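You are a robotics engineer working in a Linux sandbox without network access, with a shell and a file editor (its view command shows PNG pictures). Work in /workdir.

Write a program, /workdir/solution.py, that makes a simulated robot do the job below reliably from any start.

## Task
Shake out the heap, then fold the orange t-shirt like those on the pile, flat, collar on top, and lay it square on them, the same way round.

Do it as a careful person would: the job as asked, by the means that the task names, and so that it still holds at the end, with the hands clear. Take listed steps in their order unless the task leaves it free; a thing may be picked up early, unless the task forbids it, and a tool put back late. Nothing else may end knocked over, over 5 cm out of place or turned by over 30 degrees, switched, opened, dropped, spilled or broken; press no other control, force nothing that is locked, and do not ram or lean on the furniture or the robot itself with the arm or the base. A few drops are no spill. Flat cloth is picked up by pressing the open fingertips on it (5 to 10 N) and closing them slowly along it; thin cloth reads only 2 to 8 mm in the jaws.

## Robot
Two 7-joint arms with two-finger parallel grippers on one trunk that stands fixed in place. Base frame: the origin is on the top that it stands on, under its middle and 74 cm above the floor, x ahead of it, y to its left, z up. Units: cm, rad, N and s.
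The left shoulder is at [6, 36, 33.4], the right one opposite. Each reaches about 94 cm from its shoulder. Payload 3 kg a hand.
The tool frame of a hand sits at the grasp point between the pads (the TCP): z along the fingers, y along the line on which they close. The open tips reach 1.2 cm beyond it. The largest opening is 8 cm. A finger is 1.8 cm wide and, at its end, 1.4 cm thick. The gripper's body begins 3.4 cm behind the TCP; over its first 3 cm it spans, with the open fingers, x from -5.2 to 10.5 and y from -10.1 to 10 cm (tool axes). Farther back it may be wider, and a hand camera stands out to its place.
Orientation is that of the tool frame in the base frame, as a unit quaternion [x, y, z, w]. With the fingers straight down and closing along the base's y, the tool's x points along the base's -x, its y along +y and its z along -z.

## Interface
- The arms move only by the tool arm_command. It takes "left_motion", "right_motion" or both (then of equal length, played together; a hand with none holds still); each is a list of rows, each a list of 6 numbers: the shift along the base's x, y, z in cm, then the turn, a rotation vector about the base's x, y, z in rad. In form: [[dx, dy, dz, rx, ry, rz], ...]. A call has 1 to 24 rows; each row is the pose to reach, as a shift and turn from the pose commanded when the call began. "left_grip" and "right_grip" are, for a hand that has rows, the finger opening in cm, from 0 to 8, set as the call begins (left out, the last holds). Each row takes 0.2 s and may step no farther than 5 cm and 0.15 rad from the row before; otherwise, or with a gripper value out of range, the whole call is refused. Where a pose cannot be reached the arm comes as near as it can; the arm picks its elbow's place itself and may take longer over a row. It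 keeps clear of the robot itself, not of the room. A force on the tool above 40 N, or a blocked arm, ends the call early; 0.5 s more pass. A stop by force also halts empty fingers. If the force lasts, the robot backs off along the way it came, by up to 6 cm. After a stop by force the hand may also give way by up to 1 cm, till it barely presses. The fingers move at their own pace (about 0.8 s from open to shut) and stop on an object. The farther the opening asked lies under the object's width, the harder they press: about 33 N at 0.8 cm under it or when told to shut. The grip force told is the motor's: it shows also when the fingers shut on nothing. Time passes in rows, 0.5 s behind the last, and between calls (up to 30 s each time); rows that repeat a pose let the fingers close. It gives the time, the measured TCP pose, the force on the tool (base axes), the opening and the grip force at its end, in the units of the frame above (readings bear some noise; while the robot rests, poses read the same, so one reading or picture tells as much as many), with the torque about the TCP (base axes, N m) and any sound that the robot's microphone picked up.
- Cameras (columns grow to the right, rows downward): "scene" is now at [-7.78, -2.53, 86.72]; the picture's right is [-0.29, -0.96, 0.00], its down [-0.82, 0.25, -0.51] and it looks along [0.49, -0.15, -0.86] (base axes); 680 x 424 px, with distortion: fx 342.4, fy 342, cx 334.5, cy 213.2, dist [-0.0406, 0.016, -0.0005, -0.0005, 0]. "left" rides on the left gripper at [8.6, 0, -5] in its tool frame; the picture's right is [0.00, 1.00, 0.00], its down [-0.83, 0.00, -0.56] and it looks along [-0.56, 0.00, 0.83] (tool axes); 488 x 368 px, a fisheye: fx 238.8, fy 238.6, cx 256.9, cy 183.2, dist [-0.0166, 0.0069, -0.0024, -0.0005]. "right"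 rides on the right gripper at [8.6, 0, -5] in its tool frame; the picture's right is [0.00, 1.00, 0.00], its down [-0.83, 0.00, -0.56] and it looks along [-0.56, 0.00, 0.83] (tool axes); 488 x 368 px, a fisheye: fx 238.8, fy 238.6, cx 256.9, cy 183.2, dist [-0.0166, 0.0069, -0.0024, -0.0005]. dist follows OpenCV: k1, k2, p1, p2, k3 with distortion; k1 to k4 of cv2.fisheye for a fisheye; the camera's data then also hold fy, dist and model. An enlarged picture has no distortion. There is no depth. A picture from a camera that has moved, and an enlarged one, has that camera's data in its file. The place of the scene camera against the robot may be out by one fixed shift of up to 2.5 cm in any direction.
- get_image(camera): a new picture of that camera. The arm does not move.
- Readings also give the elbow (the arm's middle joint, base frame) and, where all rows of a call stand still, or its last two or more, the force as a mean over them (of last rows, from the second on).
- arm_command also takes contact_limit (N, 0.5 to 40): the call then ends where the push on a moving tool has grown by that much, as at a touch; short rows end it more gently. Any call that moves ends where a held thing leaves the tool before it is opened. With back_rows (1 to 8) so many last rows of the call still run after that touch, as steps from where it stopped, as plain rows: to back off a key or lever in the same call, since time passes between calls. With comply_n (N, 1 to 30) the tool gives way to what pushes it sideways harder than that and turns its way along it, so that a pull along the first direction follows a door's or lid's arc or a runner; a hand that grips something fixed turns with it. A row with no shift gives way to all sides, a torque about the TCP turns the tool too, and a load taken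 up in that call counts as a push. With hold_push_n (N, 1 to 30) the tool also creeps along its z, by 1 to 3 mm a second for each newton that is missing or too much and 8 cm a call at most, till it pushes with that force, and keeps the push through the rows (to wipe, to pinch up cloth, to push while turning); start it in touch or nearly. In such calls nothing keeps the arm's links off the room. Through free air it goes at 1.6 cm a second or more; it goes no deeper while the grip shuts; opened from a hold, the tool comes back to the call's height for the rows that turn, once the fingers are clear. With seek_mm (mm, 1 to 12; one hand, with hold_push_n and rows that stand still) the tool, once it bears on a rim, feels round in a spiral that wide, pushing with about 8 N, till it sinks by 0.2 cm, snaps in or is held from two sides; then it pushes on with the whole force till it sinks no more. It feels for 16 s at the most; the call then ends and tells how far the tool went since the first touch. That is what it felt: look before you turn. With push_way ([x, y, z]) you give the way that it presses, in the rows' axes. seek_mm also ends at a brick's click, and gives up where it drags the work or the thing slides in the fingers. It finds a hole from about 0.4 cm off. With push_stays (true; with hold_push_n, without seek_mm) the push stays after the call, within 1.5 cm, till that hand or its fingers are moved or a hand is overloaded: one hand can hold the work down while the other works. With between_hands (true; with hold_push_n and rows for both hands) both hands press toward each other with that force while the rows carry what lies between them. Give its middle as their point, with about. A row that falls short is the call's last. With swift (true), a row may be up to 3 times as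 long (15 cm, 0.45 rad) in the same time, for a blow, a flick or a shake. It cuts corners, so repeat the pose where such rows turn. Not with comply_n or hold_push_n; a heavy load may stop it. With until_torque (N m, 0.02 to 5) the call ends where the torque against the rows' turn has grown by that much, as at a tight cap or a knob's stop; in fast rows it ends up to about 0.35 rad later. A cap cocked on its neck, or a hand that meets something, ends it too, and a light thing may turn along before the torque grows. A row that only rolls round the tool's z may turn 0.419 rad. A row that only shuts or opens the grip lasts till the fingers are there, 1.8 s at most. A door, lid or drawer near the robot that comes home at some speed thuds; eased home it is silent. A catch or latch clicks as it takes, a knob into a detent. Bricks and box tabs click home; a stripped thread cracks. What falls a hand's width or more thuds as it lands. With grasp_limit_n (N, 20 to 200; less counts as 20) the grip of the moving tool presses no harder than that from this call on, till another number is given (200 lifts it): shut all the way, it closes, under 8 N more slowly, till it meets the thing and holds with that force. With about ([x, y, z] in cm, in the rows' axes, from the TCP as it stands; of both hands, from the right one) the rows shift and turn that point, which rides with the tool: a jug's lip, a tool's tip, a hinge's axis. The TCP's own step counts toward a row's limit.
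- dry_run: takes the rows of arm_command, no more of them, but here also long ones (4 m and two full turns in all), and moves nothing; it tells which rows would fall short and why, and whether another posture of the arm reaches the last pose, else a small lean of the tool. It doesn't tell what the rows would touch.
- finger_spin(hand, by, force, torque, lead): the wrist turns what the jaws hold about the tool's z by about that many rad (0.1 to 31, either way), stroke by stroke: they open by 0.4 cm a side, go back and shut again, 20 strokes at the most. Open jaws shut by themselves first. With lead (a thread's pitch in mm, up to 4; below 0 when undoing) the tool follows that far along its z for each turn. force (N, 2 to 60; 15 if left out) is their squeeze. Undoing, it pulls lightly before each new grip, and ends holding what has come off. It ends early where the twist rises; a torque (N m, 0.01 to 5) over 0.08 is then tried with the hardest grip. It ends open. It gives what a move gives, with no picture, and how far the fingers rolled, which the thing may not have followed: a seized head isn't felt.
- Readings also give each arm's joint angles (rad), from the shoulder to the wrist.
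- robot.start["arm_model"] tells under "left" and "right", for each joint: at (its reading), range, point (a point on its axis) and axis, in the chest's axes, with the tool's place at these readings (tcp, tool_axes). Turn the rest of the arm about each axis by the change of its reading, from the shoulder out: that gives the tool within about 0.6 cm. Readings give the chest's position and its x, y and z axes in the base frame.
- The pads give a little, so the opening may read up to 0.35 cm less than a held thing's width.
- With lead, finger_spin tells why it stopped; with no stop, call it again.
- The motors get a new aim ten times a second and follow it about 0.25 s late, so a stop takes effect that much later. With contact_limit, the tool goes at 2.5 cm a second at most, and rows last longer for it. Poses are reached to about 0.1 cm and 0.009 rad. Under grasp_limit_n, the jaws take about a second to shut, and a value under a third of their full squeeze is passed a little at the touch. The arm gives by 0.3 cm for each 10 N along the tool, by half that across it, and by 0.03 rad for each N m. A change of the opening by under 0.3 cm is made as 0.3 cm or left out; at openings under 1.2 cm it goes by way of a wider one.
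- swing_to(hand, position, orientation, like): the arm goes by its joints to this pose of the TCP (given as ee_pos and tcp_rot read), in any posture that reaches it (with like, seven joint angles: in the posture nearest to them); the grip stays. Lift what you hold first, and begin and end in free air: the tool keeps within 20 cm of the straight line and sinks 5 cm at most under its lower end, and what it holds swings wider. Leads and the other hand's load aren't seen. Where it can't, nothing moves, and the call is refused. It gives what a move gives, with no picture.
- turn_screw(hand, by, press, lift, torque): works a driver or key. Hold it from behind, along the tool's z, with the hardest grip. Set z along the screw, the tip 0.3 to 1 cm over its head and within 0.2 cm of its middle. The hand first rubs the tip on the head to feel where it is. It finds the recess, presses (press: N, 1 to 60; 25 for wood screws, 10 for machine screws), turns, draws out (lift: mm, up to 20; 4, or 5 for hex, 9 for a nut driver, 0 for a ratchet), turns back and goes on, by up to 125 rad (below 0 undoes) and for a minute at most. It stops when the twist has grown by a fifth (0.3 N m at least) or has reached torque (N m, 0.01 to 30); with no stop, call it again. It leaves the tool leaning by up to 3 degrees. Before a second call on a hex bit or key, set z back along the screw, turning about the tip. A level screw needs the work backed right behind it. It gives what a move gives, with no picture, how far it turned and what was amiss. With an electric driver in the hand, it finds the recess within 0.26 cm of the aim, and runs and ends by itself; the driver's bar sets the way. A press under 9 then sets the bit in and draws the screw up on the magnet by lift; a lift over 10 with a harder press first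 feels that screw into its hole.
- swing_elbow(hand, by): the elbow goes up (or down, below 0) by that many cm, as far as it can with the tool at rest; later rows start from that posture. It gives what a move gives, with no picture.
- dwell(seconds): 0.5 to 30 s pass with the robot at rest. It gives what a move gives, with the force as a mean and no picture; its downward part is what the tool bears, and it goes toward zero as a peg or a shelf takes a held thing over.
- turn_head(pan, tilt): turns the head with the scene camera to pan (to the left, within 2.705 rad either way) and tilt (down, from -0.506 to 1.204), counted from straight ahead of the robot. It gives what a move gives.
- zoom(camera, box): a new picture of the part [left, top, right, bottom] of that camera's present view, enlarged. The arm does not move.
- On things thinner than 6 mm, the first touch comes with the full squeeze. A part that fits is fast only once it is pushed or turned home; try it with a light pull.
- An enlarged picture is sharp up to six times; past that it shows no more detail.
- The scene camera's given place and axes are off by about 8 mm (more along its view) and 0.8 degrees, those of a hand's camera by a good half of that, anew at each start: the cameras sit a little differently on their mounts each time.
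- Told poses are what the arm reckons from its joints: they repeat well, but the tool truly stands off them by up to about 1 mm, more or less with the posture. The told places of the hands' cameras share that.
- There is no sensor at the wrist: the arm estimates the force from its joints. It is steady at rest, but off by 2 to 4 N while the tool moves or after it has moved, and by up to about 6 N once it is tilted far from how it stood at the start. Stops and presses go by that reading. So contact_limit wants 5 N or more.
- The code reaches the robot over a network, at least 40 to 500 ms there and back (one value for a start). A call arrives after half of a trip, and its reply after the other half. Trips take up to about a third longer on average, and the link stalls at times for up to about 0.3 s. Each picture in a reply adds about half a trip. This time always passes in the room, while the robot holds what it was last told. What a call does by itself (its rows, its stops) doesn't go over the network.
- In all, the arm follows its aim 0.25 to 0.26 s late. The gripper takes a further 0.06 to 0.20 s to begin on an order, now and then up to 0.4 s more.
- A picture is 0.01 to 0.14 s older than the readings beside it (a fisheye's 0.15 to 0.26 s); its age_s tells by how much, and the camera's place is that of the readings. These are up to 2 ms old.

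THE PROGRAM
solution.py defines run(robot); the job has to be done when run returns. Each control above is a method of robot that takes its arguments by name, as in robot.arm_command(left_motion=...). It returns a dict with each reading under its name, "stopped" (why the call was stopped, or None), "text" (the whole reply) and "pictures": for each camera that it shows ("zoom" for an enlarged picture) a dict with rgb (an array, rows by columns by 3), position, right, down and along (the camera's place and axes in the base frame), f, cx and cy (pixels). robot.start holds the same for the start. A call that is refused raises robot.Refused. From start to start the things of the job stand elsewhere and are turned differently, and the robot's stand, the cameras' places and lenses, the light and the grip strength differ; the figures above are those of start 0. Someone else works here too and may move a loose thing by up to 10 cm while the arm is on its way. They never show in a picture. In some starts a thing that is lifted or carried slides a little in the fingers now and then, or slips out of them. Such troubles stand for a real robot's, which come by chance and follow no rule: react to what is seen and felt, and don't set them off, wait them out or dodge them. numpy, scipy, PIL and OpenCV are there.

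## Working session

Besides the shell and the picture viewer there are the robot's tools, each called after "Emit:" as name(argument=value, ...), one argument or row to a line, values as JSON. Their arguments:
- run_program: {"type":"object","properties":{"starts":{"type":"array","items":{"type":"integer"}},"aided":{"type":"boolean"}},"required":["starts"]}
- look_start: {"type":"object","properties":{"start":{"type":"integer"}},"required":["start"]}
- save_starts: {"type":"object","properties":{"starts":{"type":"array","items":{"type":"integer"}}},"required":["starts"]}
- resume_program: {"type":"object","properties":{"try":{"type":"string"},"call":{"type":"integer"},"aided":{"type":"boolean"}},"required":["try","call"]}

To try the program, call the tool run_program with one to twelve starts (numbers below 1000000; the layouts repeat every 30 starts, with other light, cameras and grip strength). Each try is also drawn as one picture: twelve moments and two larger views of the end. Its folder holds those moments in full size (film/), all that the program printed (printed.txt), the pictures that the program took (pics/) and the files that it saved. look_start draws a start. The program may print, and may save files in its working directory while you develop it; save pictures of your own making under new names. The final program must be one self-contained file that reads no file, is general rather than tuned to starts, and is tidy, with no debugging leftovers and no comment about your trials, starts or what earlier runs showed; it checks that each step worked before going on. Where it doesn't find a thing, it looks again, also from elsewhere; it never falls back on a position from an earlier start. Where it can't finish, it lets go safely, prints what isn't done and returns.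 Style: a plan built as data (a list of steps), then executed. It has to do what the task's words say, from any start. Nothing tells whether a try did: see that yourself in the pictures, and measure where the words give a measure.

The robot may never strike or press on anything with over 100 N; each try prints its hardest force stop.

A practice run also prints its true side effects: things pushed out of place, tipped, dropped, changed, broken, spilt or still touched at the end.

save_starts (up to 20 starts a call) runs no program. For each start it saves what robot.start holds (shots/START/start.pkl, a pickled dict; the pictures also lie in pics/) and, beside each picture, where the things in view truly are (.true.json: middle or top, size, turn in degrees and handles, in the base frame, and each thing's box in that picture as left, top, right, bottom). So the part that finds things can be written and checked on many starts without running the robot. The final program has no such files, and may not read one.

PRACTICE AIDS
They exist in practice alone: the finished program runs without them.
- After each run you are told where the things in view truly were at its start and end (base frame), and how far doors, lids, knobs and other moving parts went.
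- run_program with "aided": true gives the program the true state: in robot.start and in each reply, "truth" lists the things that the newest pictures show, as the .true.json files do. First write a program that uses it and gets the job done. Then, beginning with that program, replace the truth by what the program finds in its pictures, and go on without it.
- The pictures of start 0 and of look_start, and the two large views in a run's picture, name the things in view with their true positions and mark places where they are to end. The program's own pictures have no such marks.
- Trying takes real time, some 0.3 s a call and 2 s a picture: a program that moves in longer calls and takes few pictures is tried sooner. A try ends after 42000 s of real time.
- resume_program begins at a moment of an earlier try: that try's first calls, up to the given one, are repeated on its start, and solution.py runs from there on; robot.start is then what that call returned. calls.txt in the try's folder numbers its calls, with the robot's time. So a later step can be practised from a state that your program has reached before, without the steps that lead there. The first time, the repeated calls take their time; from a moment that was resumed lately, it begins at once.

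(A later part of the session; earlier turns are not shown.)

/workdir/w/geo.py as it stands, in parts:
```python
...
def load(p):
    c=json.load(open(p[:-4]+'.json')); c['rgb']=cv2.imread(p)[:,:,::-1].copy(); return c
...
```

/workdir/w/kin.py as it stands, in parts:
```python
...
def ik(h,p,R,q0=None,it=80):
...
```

View /workdir/w/m.png

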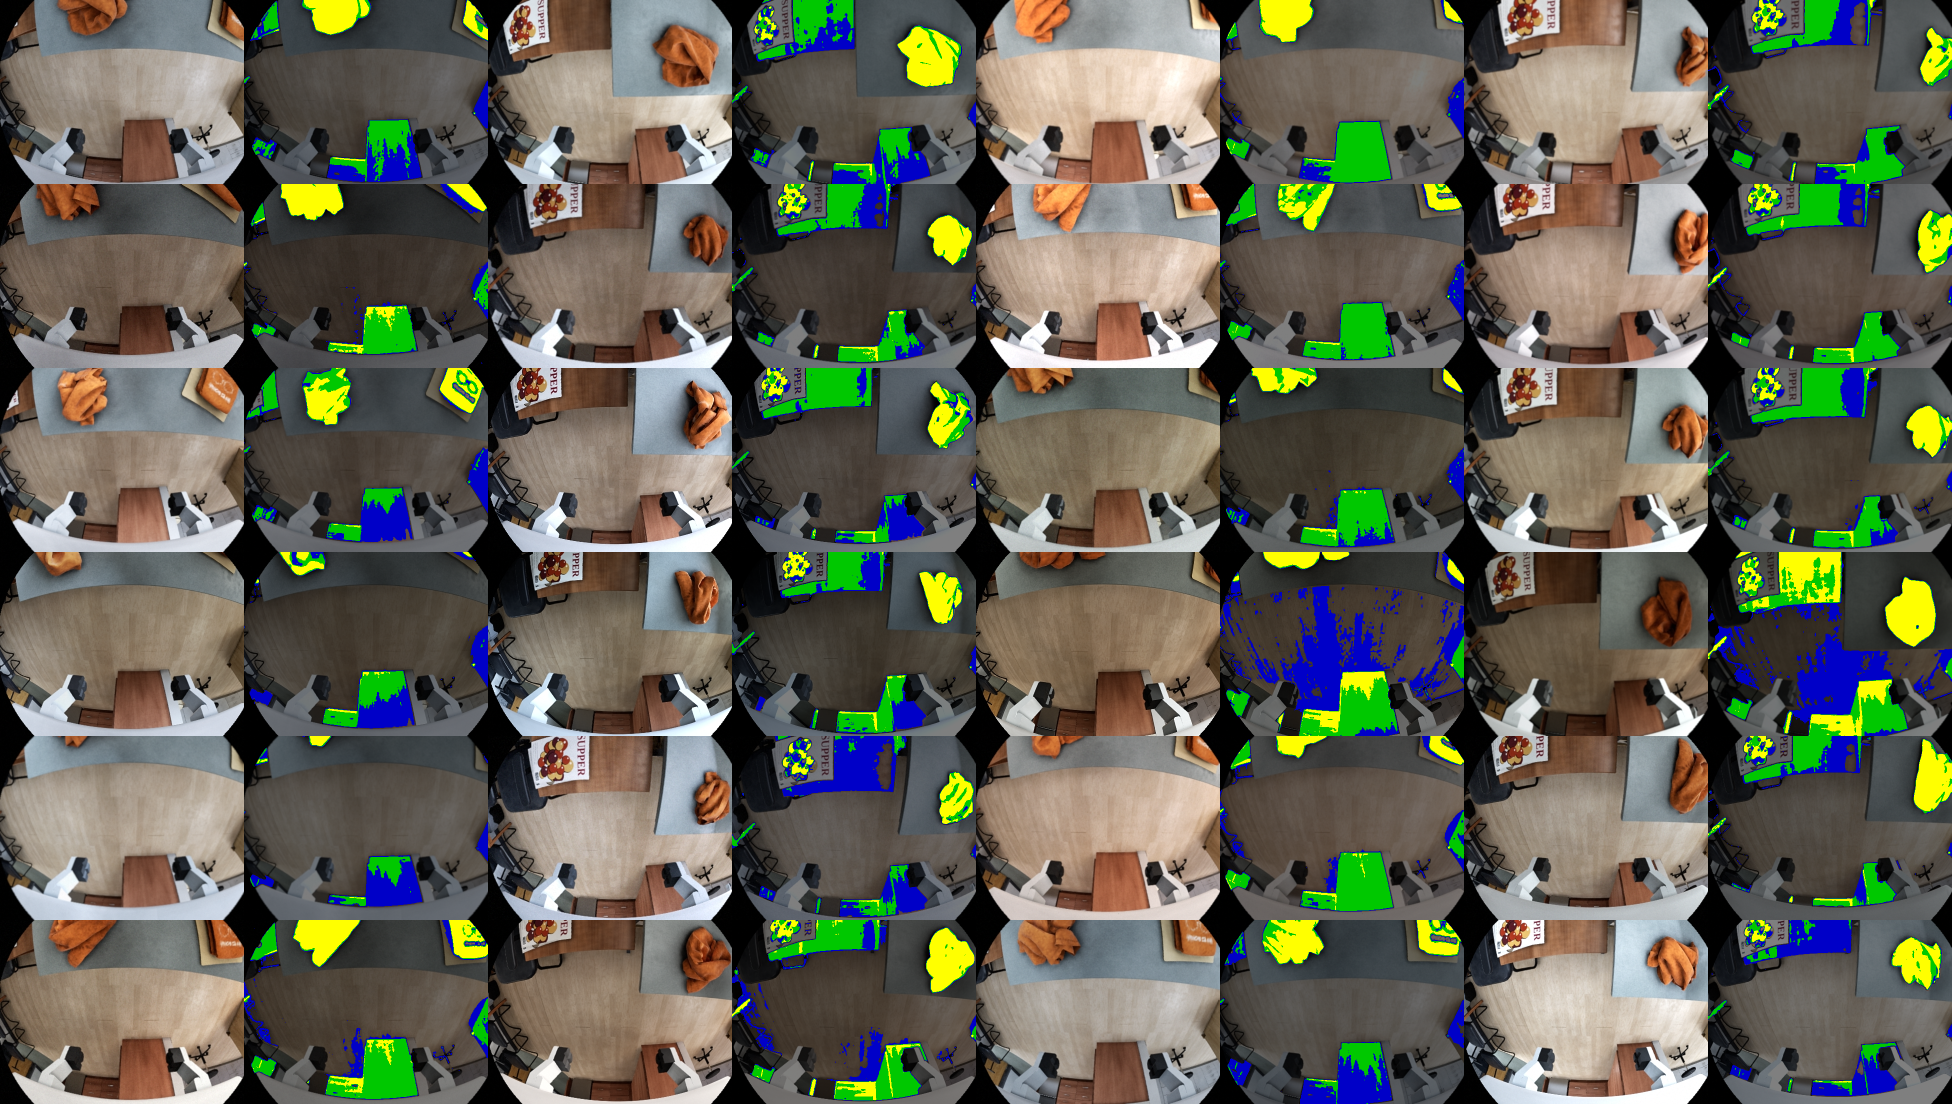

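```bash
cd /workdir/w; cat > base.py <<'E'
import cv2
import numpy as np
from scipy.spatial.transform import Rotation as Rot

HANDS = ("left", "right")
OTHER = {"left": "right", "right": "left"}
SHOULDER = {"left": np.array([6.0, 36.0, 33.4]), "right": np.array([6.0, -36.0, 33.4])}
INWARD = {"left": -90.0, "right": 90.0}
DOWN = Rot.from_quat([0, 1, 0, 0])
TIP = 1.2
RES = 4.0
X_TOP, Y_TOP, MAP_SHAPE = 70.0, 62.0, (288, 480)


def unit(v):
    v = np.asarray(v, float)
    return v / (np.linalg.norm(v) + 1e-9)


def heading(v):
    return float(np.degrees(np.arctan2(v[1], v[0])))


def direction(deg):
    return np.array([np.cos(np.radians(deg)), np.sin(np.radians(deg))])


def wrap(deg, period=360.0):
    return (deg + period / 2) % period - period / 2


def pose(xy, z, yaw, lean=(0.0, 0.0)):
    return np.array([xy[0], xy[1], z, yaw, lean[0], lean[1]], float)


def attitude(p):
    lean = Rot.from_rotvec(np.radians([p[5], -p[4], 0.0]))
    return lean * Rot.from_euler("z", p[3], degrees=True) * DOWN


def reaching(hand, xy, z, yaw):
    out = np.asarray(xy, float) - SHOULDER[hand][:2]
    r = np.linalg.norm(out)
    for lean in sorted(range(-24, 62, 2), key=abs):
        s, c = np.sin(np.radians(lean)), np.cos(np.radians(lean))
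        span = np.hypot(r - 20.7 * s - 8.8 * c, z + 20.7 * c - 8.8 * s - SHOULDER[hand][2])
        if 23.0 <= span <= 68.0:
            break
    else:
        lean = 50 if r > 40 else -24
    return pose(xy, z, yaw, unit(out) * lean)


def project(cam, pts):
    d = np.asarray(pts, float) - cam["position"]
    x, y, z = d @ cam["right"], d @ cam["down"], d @ cam["along"]
    k = cam.get("dist")
    if cam.get("model") == "fisheye":
        r = np.hypot(x, y) + 1e-9
        t = np.minimum(np.arctan2(r, z), 1.5)
        g = t * (1 + k[0] * t ** 2 + k[1] * t ** 4 + k[2] * t ** 6 + k[3] * t ** 8) / r
        a, b = g * x, g * y
    else:
        a, b = x / np.maximum(z, 1e-3), y / np.maximum(z, 1e-3)
        if k is not None:
            r2 = np.minimum(a * a + b * b, 4.0)
            g = 1 + k[0] * r2 + k[1] * r2 ** 2 + k[4] * r2 ** 3
            a, b = (a * g + 2 * k[2] * a * b + k[3] * (r2 + 2 * a * a),
                    b * g + k[2] * (r2 + 2 * b * b) + 2 * k[3] * a * b)
    return np.stack([cam["cx"] + cam["f"] * a, cam["cy"] + cam.get("fy", cam["f"]) * b], -1)


def sample(cam, pts):
    uv = project(cam, pts).astype(np.float32)
    rgb = cv2.remap(cam["rgb"], uv[..., 0], uv[..., 1], cv2.INTER_LINEAR)
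    h, w = cam["rgb"].shape[:2]
    seen = (uv[..., 0] > 1) & (uv[..., 0] < w - 2) & (uv[..., 1] > 1) & (uv[..., 1] < h - 2)
    if cam.get("model") == "fisheye":
        seen &= (uv[..., 1] < 0.67 * h) & (np.hypot(uv[..., 0] - cam["cx"], uv[..., 1] - cam["cy"]) < 0.97 * cam["f"])
    return rgb, seen


GRID = np.stack(np.meshgrid(X_TOP - np.arange(MAP_SHAPE[0]) / RES,
                            Y_TOP - np.arange(MAP_SHAPE[1]) / RES, indexing="ij"), -1)


def top_view(cam, z=0.3):
    return sample(cam, np.dstack([GRID, np.full(MAP_SHAPE, z)]))


def to_pixels(xy):
    xy = np.asarray(xy, float)
    return np.stack([(Y_TOP - xy[..., 1]) * RES, (X_TOP - xy[..., 0]) * RES], -1)


def to_table(px):
    px = np.asarray(px, float)
    return np.stack([X_TOP - px[..., 1] / RES, Y_TOP - px[..., 0] / RES], -1)


def warmth(rgb):
    f = cv2.GaussianBlur(rgb.astype(np.float32), (0, 0), 0.7) + 4
    return (f[..., 0] - f[..., 2]) / f[..., 0], (f[..., 0] - f[..., 1]) / f[..., 0]


def orange(rgb):
    over_blue, over_green = warmth(rgb)
    return (over_blue > 0.42) & (over_green > 0.2)


def disc(cm):
    n = 2 * int(round(cm * RES)) + 1
    return cv2.getStructuringElement(cv2.MORPH_ELLIPSE, (n, n))


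def grow(mask, cm):
    op = cv2.dilate if cm > 0 else cv2.erode
    return op(mask.astype(np.uint8), disc(abs(cm))) > 0


def largest(mask):
    outlines = cv2.findContours(mask.astype(np.uint8), cv2.RETR_EXTERNAL, cv2.CHAIN_APPROX_NONE)[0]
    out = np.zeros(mask.shape, np.uint8)
    if outlines:
        cv2.drawContours(out, [max(outlines, key=cv2.contourArea)], -1, 1, -1)
    return out > 0


def outline(mask):
    found = cv2.findContours(mask.astype(np.uint8), cv2.RETR_EXTERNAL, cv2.CHAIN_APPROX_NONE)[0]
    return to_table(max(found, key=cv2.contourArea)[:, 0])


def table_edges(cam):
    rgb, seen = top_view(cam, 0.0)
    warm = np.where(seen & ~grow(orange(rgb) & (GRID[..., 1] > -38), 1), warmth(rgb)[0], np.nan)
    xs, ys = GRID[:, 0, 0], GRID[0, :, 1]

    def step(profile, at, lo, hi):
        profile = np.array([np.median(v[np.isfinite(v)]) if np.isfinite(v).any() else np.nan for v in profile])
        jump = np.nan_to_num(np.abs(profile[4:] - profile[:-4])) * ((at[2:-2] > lo) & (at[2:-2] < hi))
        near = np.abs(np.arange(len(jump)) - jump.argmax()) <= 3
        return float(np.average(at[2:-2][near], weights=jump[near] + 1e-9))

    far = step(warm[:, (ys > -38) & (ys < 5)], xs, 46, 66)
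    side = step(warm[(xs > 22) & (xs < far - 2)].T, ys, -54, -36)
    return far, side


class Rig:
    def __init__(self, robot):
        self.robot = robot
        self.state = robot.start
        self.at = {}
        for h in HANDS:
            x_axis = Rot.from_quat(self.state[h + "_tcp_rot"]).apply([1, 0, 0])
            self.at[h] = pose(self.tcp(h), self.tcp(h)[2], heading(-x_axis))

    def tcp(self, hand):
        return np.array(self.state[hand + "_ee_pos"], float)

    def width(self, hand):
        return self.state[hand + "_width"]

    def picture(self, camera):
        r = self.robot.get_image(camera=camera)
        note_truth(r)
        return r["pictures"][camera]

    def command(self, **args):
        t0 = time.time()
        self.state = s = self.robot.arm_command(**args)
        log("  t=%.1f" % s["t"], *["%s %s w%.2f F%s" % (h[0], s[h + "_ee_pos"], s[h + "_width"], s[h + "_ft_force"]) for h in HANDS],
            s["stopped"] or "", "%.0fs" % (time.time() - t0), {k: v for k, v in args.items() if "motion" not in k} or "")
        return s["stopped"]

    def move(self, *legs, step=4.8, rest=0, grip=None, **options):
        hands = [h for h in HANDS if any(h in leg for leg in legs) or h in (grip or {})]
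        turn = 0.4 if options.get("swift") else 0.13
        now = {h: self.at[h] for h in hands}
        rows = []
        for leg in legs:
            goal = {h: leg.get(h, now[h]) for h in hands}
            n = max(max(np.linalg.norm(goal[h][:3] - now[h][:3]) / leg.get("step", step),
                        np.radians(np.linalg.norm(goal[h][3:] - now[h][3:])) / turn) for h in hands)
            n = max(1, int(np.ceil(n - 1e-6)))
            rows += [{h: now[h] + (goal[h] - now[h]) * (i + 1) / n for h in hands} for i in range(n)]
            now = goal
        rows += [now] * rest
        args = {h + "_grip": float(w) for h, w in (grip or {}).items()}
        while rows:
            part, rows = rows[:24], rows[24:]
            for h in hands:
                back = Rot.from_quat(self.state[h + "_tcp_rot"]).inv()
                motion = np.array([np.r_[r[h][:3] - self.tcp(h), (attitude(r[h]) * back).as_rotvec()] for r in part])
                args[h + "_motion"] = self.legal(motion, options.get("swift")).tolist()
            stopped = self.command(**args, **options)
            args = {}
            for h in hands:
                self.at[h] = part[-1][h].copy()
                if stopped or np.linalg.norm(self.tcp(h) - self.at[h][:3]) > 0.8:
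                    log("  OFF", h, np.round(self.at[h], 1))
                    self.at[h][:3] = self.tcp(h)
            if stopped:
                return stopped
        return None

    @staticmethod
    def legal(motion, swift):
        scale = 3 if swift else 1
        last = np.zeros(6)
        for row in motion:
            for part, limit in ((slice(0, 3), 4.98 * scale), (slice(3, 6), 0.149 * scale)):
                d = row[part] - last[part]
                row[part] = last[part] + d * min(1.0, limit / (np.linalg.norm(d) + 1e-9))
            last = row
        return motion

    def still(self, hands, rows=1, grip=None, **options):
        args = {h + "_motion": [[0.0] * 6] * rows for h in hands}
        if grip is not None:
            args.update({h + "_grip": float(grip) for h in hands})
        stopped = self.command(**args, **options)
        for h in hands:
            self.at[h][:3] = self.tcp(h)
        return stopped
E
cat > dbg.py <<'E'
import time, traceback
TRUTH = {}
_LOG = []
def log(*a):
    _LOG.append(" ".join(str(x) for x in a))
    with open("log.txt", "w") as f:
        f.write("\n".join(_LOG) + "\n")
def note_truth(r):
    for t in r.get("truth") or []:
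        if t["name"] == "orange t-shirt":
            if t["own_corners"] != TRUTH.get("own_corners"):
                log("    T", t["own_corners"], t["neck"], t["lies_open"], t["top_z"])
            TRUTH.update(t)
_N = [0]
def show(name, rgb, mask=None, pts=(), lines=()):
    im = np.ascontiguousarray(rgb[:, :, ::-1]).copy()
    if mask is not None:
        cv2.drawContours(im, cv2.findContours(mask.astype(np.uint8), cv2.RETR_LIST, cv2.CHAIN_APPROX_NONE)[0], -1, (0, 255, 0), 1)
    for l in lines:
        cv2.polylines(im, [np.int32(to_pixels(np.array(l)))], True, (255, 255, 0), 1)
    for p in pts:
        cv2.circle(im, tuple(int(v) for v in to_pixels(np.array(p)[:2])), 3, (255, 0, 0), -1)
    _N[0] += 1
    cv2.imwrite("d%02d_%s.png" % (_N[0], name), im)
E
cat > e1.py <<'E'
SURVEY = {"left": pose((35, 2), 42, -90), "right": pose((35, -30), 42, 90)}
class Job:
    def __init__(s, robot):
        s.rig = Rig(robot); s.robot = robot
        s.push = int(abs(robot.start["left_ee_pos"][0]) * 100) % 3 != 0
    def region(s, cams):
        m = (GRID[..., 0] < s.far + 0.2) & (GRID[..., 1] > s.side + 0.5) & (GRID[..., 1] < 14)
        return m
    def look(s, hands, name):
        vs = [top_view(s.rig.picture(h)) for h in hands]
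        m = s.region(0) & np.any([v[1] for v in vs], 0)
        for rgb, seen in vs:
            m &= orange(rgb) | ~seen
        s.rgb = np.mean([v[0] for v in vs], 0).astype(np.uint8)
        return largest(grow(grow(m, -0.25), 0.25))
    def yaw_for(s, h, yaw):
        return INWARD[h] + wrap(yaw - INWARD[h], 180)
    def pinch(s, h, xy, yaw, w=5):
        r = s.rig
        r.move({h: pose(xy, 9, yaw)}, {h: pose(xy, 2.5, yaw)}, {h: pose(xy, 1.7 if s.push else 1.15, yaw)}, grip={h: w})
        if s.push:
            r.still([h], 3, hold_push_n=7)
            r.still([h], 1, grip=0, hold_push_n=7)
        else:
            r.still([h], 1, grip=0)
        return r.width(h) > 0.1
    def hang_length(s, h):
        cam = s.rig.picture("scene"); p = s.rig.tcp(h)
        Z, Y = np.meshgrid(np.arange(0, 70, .25), np.arange(-13, 13, .25), indexing="ij")
        rgb, seen = sample(cam, np.dstack([Z * 0 + p[0], p[1] + Y, p[2] - Z]))
        m = largest(orange(rgb) & seen & (Z > 8))
        return float(Z[m].max()) if m.sum() > 200 else 0.0
    def run(s):
        r = s.rig
        r.move(SURVEY)
        s.robot.turn_head(pan=-0.1, tilt=0.85)
        s.far, s.side = table_edges(r.picture("right"))
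        log("table", s.far, s.side, "push", s.push)
        for k in range(3):
            m = s.look(HANDS, "heap"); c = GRID[m].mean(0); o = outline(m)
            ok = (np.linalg.norm(o - SHOULDER["right"][:2], axis=1) > 26) & (o[:, 0] < s.far - 2)
            tip = o[np.argmax(np.linalg.norm(o - c, axis=1) * ok)]
            d = unit(c - tip); xy = tip + 2.2 * d
            show("heap", s.rgb, m, [xy])
            r.move({"left": pose((40, 22), 36, -90), "right": pose(xy, 14, s.yaw_for("right", heading(d)))})
            if s.pinch("right", xy, s.yaw_for("right", heading(d))): break
            r.move({"right": pose(xy, 12, r.at["right"][3])}, SURVEY, grip={"right": 5})
        h = "right"; L0 = 0
        for k in range(4):
            g = OTHER[h]; sg = 1 if h == "left" else -1
            y0 = -22 if h == "left" else -4
            top = reaching(h, (40, y0), 62, INWARD[h])
            away = pose((40, -48 if g == "right" else 22), 30, INWARD[g])
            up = r.at[h].copy(); up[2] += 9
            upg = r.at[g].copy(); upg[2] += 5; upg[1] -= sg * 8
            r.move({h: up, g: upg}, {h: top, g: away}, grip={g: 5})
            if k == 0:
                low = top.copy(); low[2] -= 14
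                r.move({h: low}, {h: top}, {h: low}, {h: top}, step=14.5, swift=True)
            L = s.hang_length(h)
            log("hang", h, L, r.width(h))
            if L < 10: return
            zt = min(62, L + 3); ze = max(L - 22, 10)
            y1 = y0 + sg * 1.15 * (zt - ze)
            r.move({h: reaching(h, (40, y0), zt, INWARD[h])},
                   {h: reaching(h, (40, y1), ze, INWARD[h]), g: pose((40, y0 - sg * 2), 24, INWARD[g]), "step": 4})
            m = s.look([g], "tip")
            if not m.any(): return
            o = outline(m); p = r.tcp(h)
            tip = o[np.argmax(np.linalg.norm(o - p[:2], axis=1) * (sg * (p[1] - o[:, 1]) > 0))]
            near = GRID[m & (np.linalg.norm(GRID - tip, axis=-1) < 4)]
            d = unit(near.mean(0) - tip); xy = tip + 2.0 * d
            L2 = np.linalg.norm(xy - p[:2]) + p[2] - 4
            show("tip", s.rgb, m, [xy])
            log("tip", g, np.round(xy, 1), "L2 %.1f" % L2)
            r.picture("scene")
            if not s.pinch(g, xy, s.yaw_for(g, heading(d))):
                log("MISS"); continue
            if k >= 2 or (k >= 1 and L2 < L0 + 3): break
            L0 = L2
            h = g
        D = L2 - 8
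        def pair(x, z, D): return {"left": reaching("left", (x, -14 + D / 2), z, -90), "right": reaching("right", (x, -14 - D / 2), z, 90)}
        up = r.at[g].copy(); up[2] += 12
        r.move({g: up}, pair(42, 48, D))
        r.move(pair(42, 48, D + 16), step=1.0, contact_limit=6)
        D = np.linalg.norm(r.tcp("left") - r.tcp("right")); log("taut %.1f" % D)
        r.picture("scene")
        D -= 1.5
        r.move(pair(42, 48, D), pair(42, 36, D), pair(42, 48, D), pair(42, 36, D), pair(42, 48, D), step=14, swift=True)
        for c in ("scene", "left", "right"): r.picture(c)
        r.move(pair(26, 42, D), pair(26, 24, D), pair(46, 6, D), pair(51, 2, D), step=3.5)
        r.move(pair(51, 2, D), rest=2, grip={"left": 4, "right": 4})
        r.move(pair(51, 10, D), SURVEY)
        m = s.look(HANDS, "laid"); show("laid", s.rgb, m, TRUTH.get("own_corners", []))
        r.move({"left": pose((40, 45), 42, -90), "right": pose((40, -58), 42, 90)})
        s.robot.zoom(camera="scene", box=[190, 200, 540, 420])
def run(robot):
    t0 = time.time()
    try:
        Job(robot).run()
    except Exception:
        log(traceback.format_exc()); print(traceback.format_exc()[-300:])
    print("wall %.0f %.0f" % (t0 % 10000, time.time() - t0))
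E
cat dbg.py base.py e1.py > ../solution.py
cat > mock0.py <<'E'
import sys,pickle,numpy as np,os
from scipy.spatial.transform import Rotation as Rot
import kin
class R:
    class Refused(Exception):pass
    def __init__(s,i):
        s.start=pickle.load(open(f'/workdir/shots/{i}/start.pkl','rb')); s.s=dict(s.start); s.q={h:None for h in('left','right')}
    def get_image(s,camera): return s.start
    def zoom(s,**k): return s.start
    def turn_head(s,**k): return s.s
    def arm_command(s,**k):
        s.s=dict(s.s)
        for h in('left','right'):
            if h+'_motion' in k:
                m=np.array(k[h+'_motion']); d=np.diff(np.vstack([np.zeros(6),m]),axis=0); f=3 if k.get('swift') else 1
                assert len(m)<=24 and np.linalg.norm(d[:,:3],axis=1).max()<=5*f and np.linalg.norm(d[:,3:],axis=1).max()<=.15*f
                for row in m:
                    p=np.array(s.s[h+'_ee_pos'])+row[:3]; Q=Rot.from_rotvec(row[3:])*Rot.from_quat(s.s[h+'_tcp_rot'])
                    s.q[h],e=kin.ik(h,p,Q,s.q[h])
                    if e>.3: print('unreach',h,p.round(1),round(e,1))
                s.s[h+'_ee_pos']=p.round(2).tolist(); s.s[h+'_tcp_rot']=Q.as_quat().tolist(); n=len(m)
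            if h+'_grip' in k: s.s[h+'_width']=max(.4,k[h+'_grip'])
        s.s['t']+=n*.2+.8
        return s.s
sys.path.insert(0,'/workdir'); import solution
os.makedirs('/tmp/mk',exist_ok=True); os.chdir('/tmp/mk')
solution.Job.hang_length=lambda s,h:50
solution.run(R(int(sys.argv[1])))
E
python3 mock0.py 0; cut -c1-150 /tmp/mk/log.txt | tail -32; python3 - <<'E'
import sys,pickle; sys.path.insert(0,'/workdir'); import solution as S
print([tuple(round(v,1) for v in S.table_edges(pickle.load(open(f'/workdir/shots/{i}/start.pkl','rb'))['pictures']['right'])) for i in range(30)])
E
```

```text
wall 8724 0
  t=9.0 l [40.0, 22.0, 36.0] w8.00 F[0.0, 0.0, 0.0] r [35.04, -6.8, 1.7] w5.00 F[0.0, 0.0, 0.0]  0s {'hold_push_n': 7}
  t=10.0 l [40.0, 22.0, 36.0] w8.00 F[0.0, 0.0, 0.0] r [35.04, -6.8, 1.7] w0.40 F[0.0, 0.0, 0.0]  0s {'right_grip': 0.0, 'hold_push_n': 7}
  t=13.4 l [40.0, 22.0, 30.0] w5.00 F[0.0, 0.0, 0.0] r [40.0, -4.0, 62.0] w0.40 F[0.0, 0.0, 0.0]  0s {'left_grip': 5.0}
  t=15.0 l [40.0, 22.0, 30.0] w5.00 F[0.0, 0.0, 0.0] r [40.0, -4.0, 62.0] w0.40 F[0.0, 0.0, 0.0]  0s {'swift': True}
hang right 50 0.4
  t=18.2 l [40.0, -2.0, 24.0] w5.00 F[0.0, 0.0, 0.0] r [40.0, -32.75, 28.0] w0.40 F[0.0, 0.0, 0.0]  0s 
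tip left [ 42.9 -10.7] L2 46.2
  t=20.4 l [42.86, -10.71, 1.7] w5.00 F[0.0, 0.0, 0.0] r [40.0, -32.75, 28.0] w0.40 F[0.0, 0.0, 0.0]  0s {'left_grip': 5.0}
  t=21.8 l [42.86, -10.71, 1.7] w5.00 F[0.0, 0.0, 0.0] r [40.0, -32.75, 28.0] w0.40 F[0.0, 0.0, 0.0]  0s {'hold_push_n': 7}
  t=22.8 l [42.86, -10.71, 1.7] w0.40 F[0.0, 0.0, 0.0] r [40.0, -32.75, 28.0] w0.40 F[0.0, 0.0, 0.0]  0s {'left_grip': 0.0, 'hold_push_n': 7}
  t=26.2 l [40.0, -22.0, 62.0] w0.40 F[0.0, 0.0, 0.0] r [40.0, -48.0, 30.0] w5.00 F[0.0, 0.0, 0.0]  0s {'right_grip': 5.0}
hang left 50 0.4
  t=29.4 l [40.0, 6.75, 28.0] w0.40 F[0.0, 0.0, 0.0] r [40.0, -24.0, 24.0] w5.00 F[0.0, 0.0, 0.0]  0s 
tip right [ 36.9 -28.5] L2 59.4
  t=31.6 l [40.0, 6.75, 28.0] w0.40 F[0.0, 0.0, 0.0] r [36.94, -28.51, 1.7] w5.00 F[0.0, 0.0, 0.0]  0s {'right_grip': 5.0}
  t=33.0 l [40.0, 6.75, 28.0] w0.40 F[0.0, 0.0, 0.0] r [36.94, -28.51, 1.7] w5.00 F[0.0, 0.0, 0.0]  0s {'hold_push_n': 7}
  t=34.0 l [40.0, 6.75, 28.0] w0.40 F[0.0, 0.0, 0.0] r [36.94, -28.51, 1.7] w0.40 F[0.0, 0.0, 0.0]  0s {'right_grip': 0.0, 'hold_push_n': 7}
  t=37.6 l [40.0, 22.0, 30.0] w5.00 F[0.0, 0.0, 0.0] r [40.0, -4.0, 62.0] w0.40 F[0.0, 0.0, 0.0]  0s {'left_grip': 5.0}
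hang right 50 0.4
  t=40.8 l [40.0, -2.0, 24.0] w5.00 F[0.0, 0.0, 0.0] r [40.0, -32.75, 28.0] w0.40 F[0.0, 0.0, 0.0]  0s 
tip left [ 42.9 -10.7] L2 46.2
  t=43.0 l [42.86, -10.71, 1.7] w5.00 F[0.0, 0.0, 0.0] r [40.0, -32.75, 28.0] w0.40 F[0.0, 0.0, 0.0]  0s {'left_grip': 5.0}
  t=44.4 l [42.86, -10.71, 1.7] w5.00 F[0.0, 0.0, 0.0] r [40.0, -32.75, 28.0] w0.40 F[0.0, 0.0, 0.0]  0s {'hold_push_n': 7}
  t=45.4 l [42.86, -10.71, 1.7] w0.40 F[0.0, 0.0, 0.0] r [40.0, -32.75, 28.0] w0.40 F[0.0, 0.0, 0.0]  0s {'left_grip': 0.0, 'hold_push_n': 7}
  t=48.4 l [42.0, 5.11, 48.0] w0.40 F[0.0, 0.0, 0.0] r [42.0, -33.11, 48.0] w0.40 F[0.0, 0.0, 0.0]  0s 
  t=50.8 l [42.0, 13.11, 48.0] w0.40 F[0.0, 0.0, 0.0] r [42.0, -41.11, 48.0] w0.40 F[0.0, 0.0, 0.0]  0s {'contact_limit': 6}
taut 54.2
  t=52.6 l [42.0, 12.36, 48.0] w0.40 F[0.0, 0.0, 0.0] r [42.0, -40.36, 48.0] w0.40 F[0.0, 0.0, 0.0]  0s {'swift': True}
  t=57.6 l [51.0, 12.36, 2.0] w0.40 F[0.0, 0.0, 0.0] r [51.0, -40.36, 2.0] w0.40 F[0.0, 0.0, 0.0]  0s 
  t=59.0 l [51.0, 12.36, 2.0] w4.00 F[0.0, 0.0, 0.0] r [51.0, -40.36, 2.0] w4.00 F[0.0, 0.0, 0.0]  0s {'left_grip': 4.0, 'right_grip': 4.0}
  t=61.8 l [35.0, 2.0, 42.0] w4.00 F[0.0, 0.0, 0.0] r [35.0, -30.0, 42.0] w4.00 F[0.0, 0.0, 0.0]  0s 
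  t=64.6 l [40.0, 45.0, 42.0] w4.00 F[0.0, 0.0, 0.0] r [40.0, -58.0, 42.0] w4.00 F[0.0, 0.0, 0.0]  0s 
[(54.8, -42.2), (55.0, -42.6), (55.5, -42.1), (55.5, -42.5), (54.9, -42.3), (55.3, -42.9), (55.8, -43.0), (55.3, -42.5), (55.0, -42.7), (55.3, -42.8), (55.1, -42.2), (55.8, -43.1), (55.7, -42.1), (55.5, -42.7), (55.8, -42.4), (55.1, -42.8), (55.2, -46.7), (55.0, -42.7), (55.3, -42.8), (55.0, -41.5), (55.3, -42.8), (55.7, -42.5), (55.5, -42.8), (55.7, -43.0), (55.0, -42.7), (55.1, -43.5), (55.0, -43.0), (54.8, -42.5), (56.3, -42.7), (55.6, -42.5)]
```

```bash
cd /workdir/w; sed -i 's/(x, -14 + D/(x, -17 + D/; s/(x, -14 - D/(x, -17 - D/' e1.py; cat dbg.py base.py e1.py > ../solution.py
```

```text
(no output)
```

Emit:
run_program(
  starts=[0,1,2,3,4,5,6,8,9,13,17,19],
  aided=true,
)

```text
start 0: the program ran to its end; ended at 78 s after 48 calls; force stops 0; side effects: none; picture: runs/006_start0/film.png
truly, at the start (base frame, cm): orange t-shirt middle [39.4, -17.6, 2.7], its own corners (two of the hem, then the upper outer ends) [[38.8, -16.8, 0.1], [39.7, -22.6, 0.1], [40.3, -26.6, 0.2], [38.2, -8.5, 0.1]], the middle of its top edge [34.6, -27.2, 0.3], 24% lying open
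truly, at the end (base frame, cm): orange t-shirt middle [30.9, -31.6, 1.0], its own corners (two of the hem, then the upper outer ends) [[39.8, -23.4, 0.3], [27.5, -5.8, 0.2], [23.2, -29.2, 0.1], [35.5, -40.8, -7.5]], the middle of its top edge [30.5, -44.5, -2.9], 38% lying open; folded orange t-shirt middle [34.1, 33.7, 3.9], turned 83.0 degrees; folded orange t-shirt middle [33.1, 34.1, 1.8], turned 80.0 degrees; shirt board middle [33.6, 33.3, 0.4], turned 82.0 degrees
wall 8801 2101

start 1: the program ran to its end; ended at 76 s after 44 calls; force stops 1, the hardest at 47 N; side effects: none; picture: runs/006_start1/film.png
truly, at the start (base frame, cm): orange t-shirt middle [40.8, -19.8, 2.8], its own corners (two of the hem, then the upper outer ends) [[46.9, -22.1, 0.2], [44.7, -13.1, 0.2], [41.9, -10.2, 0.1], [44.5, -28.3, 0.1]], the middle of its top edge [31.0, -16.9, 0.2], 20% lying open
truly, at the end (base frame, cm): orange t-shirt middle [30.4, -16.1, 1.7], its own corners (two of the hem, then the upper outer ends) [[36.4, 3.1, 0.5], [34.8, -2.6, 0.2], [36.3, -32.9, 1.0], [25.9, -22.3, 5.6]], the middle of its top edge [24.3, -27.8, 0.9], 29% lying open; folded orange t-shirt middle [39.0, 30.2, 3.9], turned 90.0 degrees; folded orange t-shirt middle [38.0, 29.9, 1.8], turned 88.0 degrees; shirt board middle [38.5, 29.7, 0.4], turned 89.0 degrees
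wall 8843 2058

start 2: the program ran to its end; ended at 68 s after 44 calls; force stops 1, the hardest at 48 N; side effects: none; picture: runs/006_start2/film.png
truly, at the start (base frame, cm): orange t-shirt middle [40.7, -18.8, 2.8], its own corners (two of the hem, then the upper outer ends) [[46.1, -15.0, 0.2], [37.4, -11.8, 0.2], [33.5, -12.5, 0.1], [49.9, -20.4, 0.1]], the middle of its top edge [32.9, -25.3, 0.2], 20% lying open
truly, at the end (base frame, cm): orange t-shirt middle [48.1, -24.1, 1.0], its own corners (two of the hem, then the upper outer ends) [[50.2, 4.1, 0.7], [33.5, -17.6, 0.2], [51.9, -43.0, 2.0], [32.9, -20.1, 0.3]], the middle of its top edge [48.6, -41.0, 1.9], 45% lying open; folded orange t-shirt middle [29.3, 36.4, 3.9], turned 105.0 degrees; folded orange t-shirt middle [28.3, 35.2, 1.8], turned 102.0 degrees; shirt board middle [28.9, 35.8, 0.4], turned 104.0 degrees
wall 8801 1923

start 3: the program ran to its end; ended at 94 s after 48 calls; force stops 0; side effects: pressed on wall south with the arm or base; picture: runs/006_start3/film.png
truly, at the start (base frame, cm): orange t-shirt middle [40.3, -18.3, 2.8], its own corners (two of the hem, then the upper outer ends) [[42.3, -12.1, 0.2], [33.5, -14.7, 0.2], [30.7, -17.6, 0.1], [48.6, -14.2, 0.1]], the middle of its top edge [37.8, -28.2, 0.2], 20% lying open
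truly, at the end (base frame, cm): orange t-shirt middle [30.9, -27.5, 0.7], its own corners (two of the hem, then the upper outer ends) [[27.1, -1.7, 0.2], [22.6, -10.9, 0.2], [24.4, -42.8, -2.5], [22.0, -30.4, 0.1]], the middle of its top edge [34.7, -43.9, -2.1], 45% lying open; folded orange t-shirt middle [33.0, 30.7, 3.9], turned 65.0 degrees; folded orange t-shirt middle [32.1, 30.3, 1.8], turned 62.0 degrees; shirt board middle [32.4, 30.6, 0.4], turned 64.0 degrees
wall 8836 2382

start 4: the program ran to its end; ended at 83 s after 44 calls; force stops 1, the hardest at 54 N; side effects: pressed on wall south with the arm or base; picture: runs/006_start4/film.png
truly, at the start (base frame, cm): orange t-shirt middle [38.8, -19.0, 2.8], its own corners (two of the hem, then the upper outer ends) [[32.3, -17.9, 0.2], [36.2, -26.3, 0.2], [39.4, -28.6, 0.1], [33.5, -11.3, 0.1]], the middle of its top edge [48.9, -20.0, 0.2], 20% lying open
truly, at the end (base frame, cm): orange t-shirt middle [29.9, -29.9, 0.2], its own corners (two of the hem, then the upper outer ends) [[33.5, -6.1, 0.3], [37.2, -21.9, 0.2], [36.1, -46.4, -11.9], [28.6, -16.8, 0.1]], the middle of its top edge [23.8, -39.1, 0.6], 31% lying open; folded orange t-shirt middle [35.3, 35.2, 3.9], turned 114.0 degrees; folded orange t-shirt middle [34.5, 34.6, 1.8], turned 112.0 degrees; shirt board middle [35.0, 34.6, 0.4], turned 113.0 degrees
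wall 8842 2097

start 5: the program ran to its end; ended at 82 s after 44 calls; force stops 1, the hardest at 50 N; side effects: pressed on wall south with the arm or base; picture: runs/006_start5/film.png
truly, at the start (base frame, cm): orange t-shirt middle [40.1, -20.3, 2.8], its own corners (two of the hem, then the upper outer ends) [[42.8, -26.3, 0.2], [47.6, -18.5, 0.2], [47.7, -14.4, 0.1], [36.7, -29.0, 0.1]], the middle of its top edge [35.3, -11.3, 0.2], 20% lying open
truly, at the end (base frame, cm): orange t-shirt middle [30.2, -26.1, 1.6], its own corners (two of the hem, then the upper outer ends) [[25.9, -1.1, 1.3], [37.0, -18.4, 0.2], [41.0, -34.1, 0.4], [36.9, -25.6, 0.5]], the middle of its top edge [30.9, -43.4, 0.7], 34% lying open; folded orange t-shirt middle [30.5, 25.9, 3.9], turned 74.0 degrees
wall 8841 2196

start 6: the program ran to its end; ended at 80 s after 48 calls; force stops 0; side effects: pressed on wall south with the arm or base; picture: runs/006_start6/film.png
truly, at the start (base frame, cm): orange t-shirt middle [41.5, -19.4, 2.7], its own corners (two of the hem, then the upper outer ends) [[42.5, -19.0, 0.1], [36.6, -18.4, 0.1], [32.6, -17.9, 0.2], [50.6, -20.4, 0.1]], the middle of its top edge [33.4, -12.3, 0.3], 24% lying open
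truly, at the end (base frame, cm): orange t-shirt middle [29.9, -32.5, 1.6], its own corners (two of the hem, then the upper outer ends) [[26.6, -26.2, 0.2], [28.2, -8.2, 0.3], [25.0, -33.3, 0.1], [36.5, -41.6, 0.1]], the middle of its top edge [29.7, -44.8, -3.2], 30% lying open; folded orange t-shirt middle [30.9, 28.3, 3.9], turned 109.0 degrees; folded orange t-shirt middle [30.0, 27.4, 1.8], turned 107.0 degrees
wall 8843 2847

start 8: the program ran to its end; ended at 77 s after 48 calls; force stops 0; side effects: none; picture: runs/006_start8/film.png
truly, at the start (base frame, cm): orange t-shirt middle [40.7, -17.9, 2.7], its own corners (two of the hem, then the upper outer ends) [[40.9, -16.8, 0.1], [37.4, -21.6, 0.1], [35.0, -24.8, 0.2], [46.2, -10.5, 0.1]], the middle of its top edge [30.5, -21.3, 0.3], 25% lying open
truly, at the end (base frame, cm): orange t-shirt middle [28.2, -34.0, -0.3], its own corners (two of the hem, then the upper outer ends) [[37.8, -29.7, 0.2], [31.1, -15.9, 0.4], [24.4, -16.3, 0.1], [31.0, -51.2, -11.9]], the middle of its top edge [24.7, -38.7, 0.1], 30% lying open; folded orange t-shirt middle [31.7, 33.3, 3.9], turned 114.0 degrees; folded orange t-shirt middle [30.9, 32.6, 1.8], turned 111.0 degrees; shirt board middle [31.4, 32.6, 0.4], turned 113.0 degrees
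wall 8835 1836

start 9: the program ran to its end; ended at 91 s after 48 calls; force stops 0; side effects: none; picture: runs/006_start9/film.png
truly, at the start (base frame, cm): orange t-shirt middle [40.5, -17.8, 2.7], its own corners (two of the hem, then the upper outer ends) [[40.5, -16.7, 0.1], [37.8, -21.9, 0.1], [35.8, -25.4, 0.2], [45.0, -9.8, 0.1]], the middle of its top edge [30.9, -22.4, 0.3], 25% lying open
truly, at the end (base frame, cm): orange t-shirt middle [29.0, -14.9, 1.3], its own corners (two of the hem, then the upper outer ends) [[35.3, -5.0, 0.2], [30.6, 10.3, 0.2], [27.9, -12.0, 0.1], [34.6, -35.0, 0.8]], the middle of its top edge [25.0, -28.4, 0.4], 38% lying open; folded orange t-shirt middle [34.1, 29.9, 3.9], turned 94.0 degrees; folded orange t-shirt middle [32.9, 29.2, 1.8], turned 91.0 degrees; shirt board middle [33.6, 29.4, 0.4], turned 93.0 degrees
wall 8800 2227

start 13: the program ran to its end; ended at 74 s after 48 calls; force stops 0; side effects: none; picture: runs/006_start13/film.png
truly, at the start (base frame, cm): orange t-shirt middle [40.2, -20.3, 2.8], its own corners (two of the hem, then the upper outer ends) [[43.2, -26.1, 0.2], [47.5, -18.0, 0.2], [47.4, -14.0, 0.1], [37.3, -29.2, 0.1]], the middle of its top edge [34.9, -11.6, 0.2], 21% lying open
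truly, at the end (base frame, cm): orange t-shirt middle [30.6, -30.1, 0.7], its own corners (two of the hem, then the upper outer ends) [[29.2, -2.5, 0.8], [26.2, -23.9, 0.1], [29.4, -41.1, -10.2], [32.5, -29.8, 0.1]], the middle of its top edge [37.0, -40.8, 0.6], 32% lying open; folded orange t-shirt middle [33.0, 32.9, 3.9], turned 93.0 degrees; folded orange t-shirt middle [31.8, 32.3, 1.8], turned 91.0 degrees; shirt board middle [32.5, 32.4, 0.4], turned 92.0 degrees
wall 8800 2070

start 17: the program ran to its end; ended at 91 s after 48 calls; force stops 0; side effects: none; picture: runs/006_start17/film.png
truly, at the start (base frame, cm): orange t-shirt middle [38.8, -20.6, 2.7], its own corners (two of the hem, then the upper outer ends) [[38.6, -21.7, 0.1], [42.3, -17.2, 0.1], [45.0, -14.2, 0.2], [32.7, -27.6, 0.1]], the middle of its top edge [49.2, -18.1, 0.3], 25% lying open
truly, at the end (base frame, cm): orange t-shirt middle [43.3, -19.7, 0.8], its own corners (two of the hem, then the upper outer ends) [[27.6, -35.4, 0.2], [29.3, -5.0, 0.2], [53.8, 4.0, 0.2], [50.8, -39.9, 0.6]], the middle of its top edge [44.5, -18.7, 0.2], 62% lying open; folded orange t-shirt middle [29.7, 26.6, 3.9], turned 80.0 degrees
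wall 8798 2423

start 19: the program ran to its end; ended at 74 s after 48 calls; force stops 0; side effects: pressed on wall south with the arm or base; picture: runs/006_start19/film.png
truly, at the start (base frame, cm): orange t-shirt middle [40.9, -18.0, 2.7], its own corners (two of the hem, then the upper outer ends) [[41.1, -17.0, 0.1], [37.2, -21.3, 0.1], [34.4, -24.2, 0.2], [47.2, -11.3, 0.1]], the middle of its top edge [30.4, -20.2, 0.3], 24% lying open
truly, at the end (base frame, cm): orange t-shirt middle [28.9, -13.2, 1.7], its own corners (two of the hem, then the upper outer ends) [[33.7, 4.0, 0.2], [24.3, 7.0, 0.2], [28.4, -14.6, 0.1], [34.6, -21.2, 0.1]], the middle of its top edge [27.6, -30.0, 0.2], 30% lying open; folded orange t-shirt middle [37.3, 32.1, 3.9], turned 87.0 degrees; folded orange t-shirt middle [36.3, 32.0, 1.8], turned 85.0 degrees; shirt board middle [36.8, 31.6, 0.4], turned 86.0 degrees
wall 8800 1787
```

```bash
cd /workdir; ls runs runs/006_start0; for r in runs/006*; do echo $r $(grep -E "^(table|hang|tip|MISS|taut)" $r/log.txt | tr '\n' ';'); done
```

```text
runs:
002_start1
004_start0
005_start0
005_start1
005_start2
005_start6
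006_start0
006_start1
006_start13
006_start17
006_start19
006_start2
006_start3
006_start4
006_start5
006_start6
006_start8
006_start9

runs/006_start0:
calls.txt
d01_heap.png
d02_tip.png
d03_tip.png
d04_tip.png
d05_laid.png
film
film.png
log.txt
pics
printed.txt
solution.py
runs/006_start0 table 55.81043431890296 -43.29237310746275 push True;hang right 40.0 0.64;tip left [45.9 -8.7] L2 38.6;hang left 55.75 0.46;tip right [ 37.6 -11.8] L2 48.4;hang right 45.75 0.44;tip left [35.7 -5.7] L2 46.9;taut 48.6;
runs/006_start1 table 55.666577231462135 -42.72885406963511 push False;hang right 44.25 0.65;tip left [ 32.3 -21.7] L2 31.6;hang left 51.0 0.45;tip right [ 41.5 -13. ] L2 44.9;hang right 37.0 0.6;tip left [36.5 -0.1] L2 43.7;taut 41.4;
runs/006_start13 table 55.4551509671865 -42.770335029634985 push True;hang right 42.5 0.51;tip left [ 37.8 -21.7] L2 27.6;hang left 56.5 0.47;tip right [ 41.5 -13.9] L2 51.1;hang right 46.0 0.47;tip left [44. -2.8] L2 50.1;taut 49.7;
runs/006_start17 table 55.92113473786908 -43.226845093642844 push True;hang right 45.0 0.62;tip left [39. -5.] L2 46.7;hang left 50.75 0.36;tip right [ 42.8 -19.5] L2 51.0;hang right 40.5 0.5;tip left [42. 3.3] L2 50.4;taut 49.7;
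runs/006_start19 table 54.52082723735346 -43.316474493142756 push True;hang right 43.0 0.59;tip left [ 46.1 -13.4] L2 37.3;hang left 53.75 0.33;tip right [ 36.7 -15.9] L2 50.5;hang right 47.75 0.51;tip left [ 41.7 -11.2] L2 43.3;taut 40.1;
runs/006_start2 table 55.02887029891341 -41.9851236560222 push False;hang right 38.5 0.69;tip left [42.9 -1.6] L2 43.5;hang left 46.25 0.33;tip right [ 39.9 -22.7] L2 49.8;hang right 46.0 0.63;tip left [39.6 -1.7] L2 50.9;taut 51.3;
runs/006_start3 table 55.72461633585807 -42.5747632873245 push True;hang right 33.75 0.86;tip left [40.5 0.6] L2 41.0;hang left 35.75 0.6;tip right [ 38.1 -28. ] L2 44.5;hang right 39.5 0.6;tip left [36.1 -1.1] L2 45.4;taut 47.7;
runs/006_start4 table 55.66860197880726 -42.88523914365822 push False;hang right 37.75 0.53;tip left [40.8 -3.7] L2 40.7;hang left 55.0 0.44;tip right [ 44.3 -13.6] L2 49.7;hang right 51.25 0.39;tip left [ 48.1 -17.3] L2 42.6;taut 50.3;
runs/006_start5 table 55.94368593719698 -42.399536749350546 push False;hang right 46.25 0.5;tip left [ 34.6 -22.5] L2 31.8;hang left 53.75 0.46;tip right [ 39.5 -10.3] L2 44.8;hang right 40.25 0.62;tip left [45.3 -8. ] L2 39.5;taut 39.3;
runs/006_start6 table 56.02477002332093 -42.45075518318819 push True;hang right 45.0 0.52;tip left [ 29. -25.6] L2 32.0;MISS;hang right 44.75 0.52;tip left [ 45.3 -18.5] L2 33.9;hang left 49.75 0.32;tip right [ 42.5 -15.5] L2 46.2;taut 44.3;
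runs/006_start8 table 55.056297742910225 -43.06355436396041 push True;hang right 44.75 0.61;tip left [ 46.5 -18.1] L2 34.8;hang left 69.0 0.32;tip right [ 46.1 -12.6] L2 53.0;hang right 62.0 0.2;tip left [42. -9.4] L2 56.1;taut 58.2;
runs/006_start9 table 56.438824041142986 -42.97328979212944 push True;hang right 41.5 0.66;tip left [ 45.3 -12.1] L2 36.8;hang left 55.25 0.33;tip right [ 41.7 -13.8] L2 49.7;hang right 44.0 0.45;tip left [42. -2.2] L2 48.5;taut 47.5;
```

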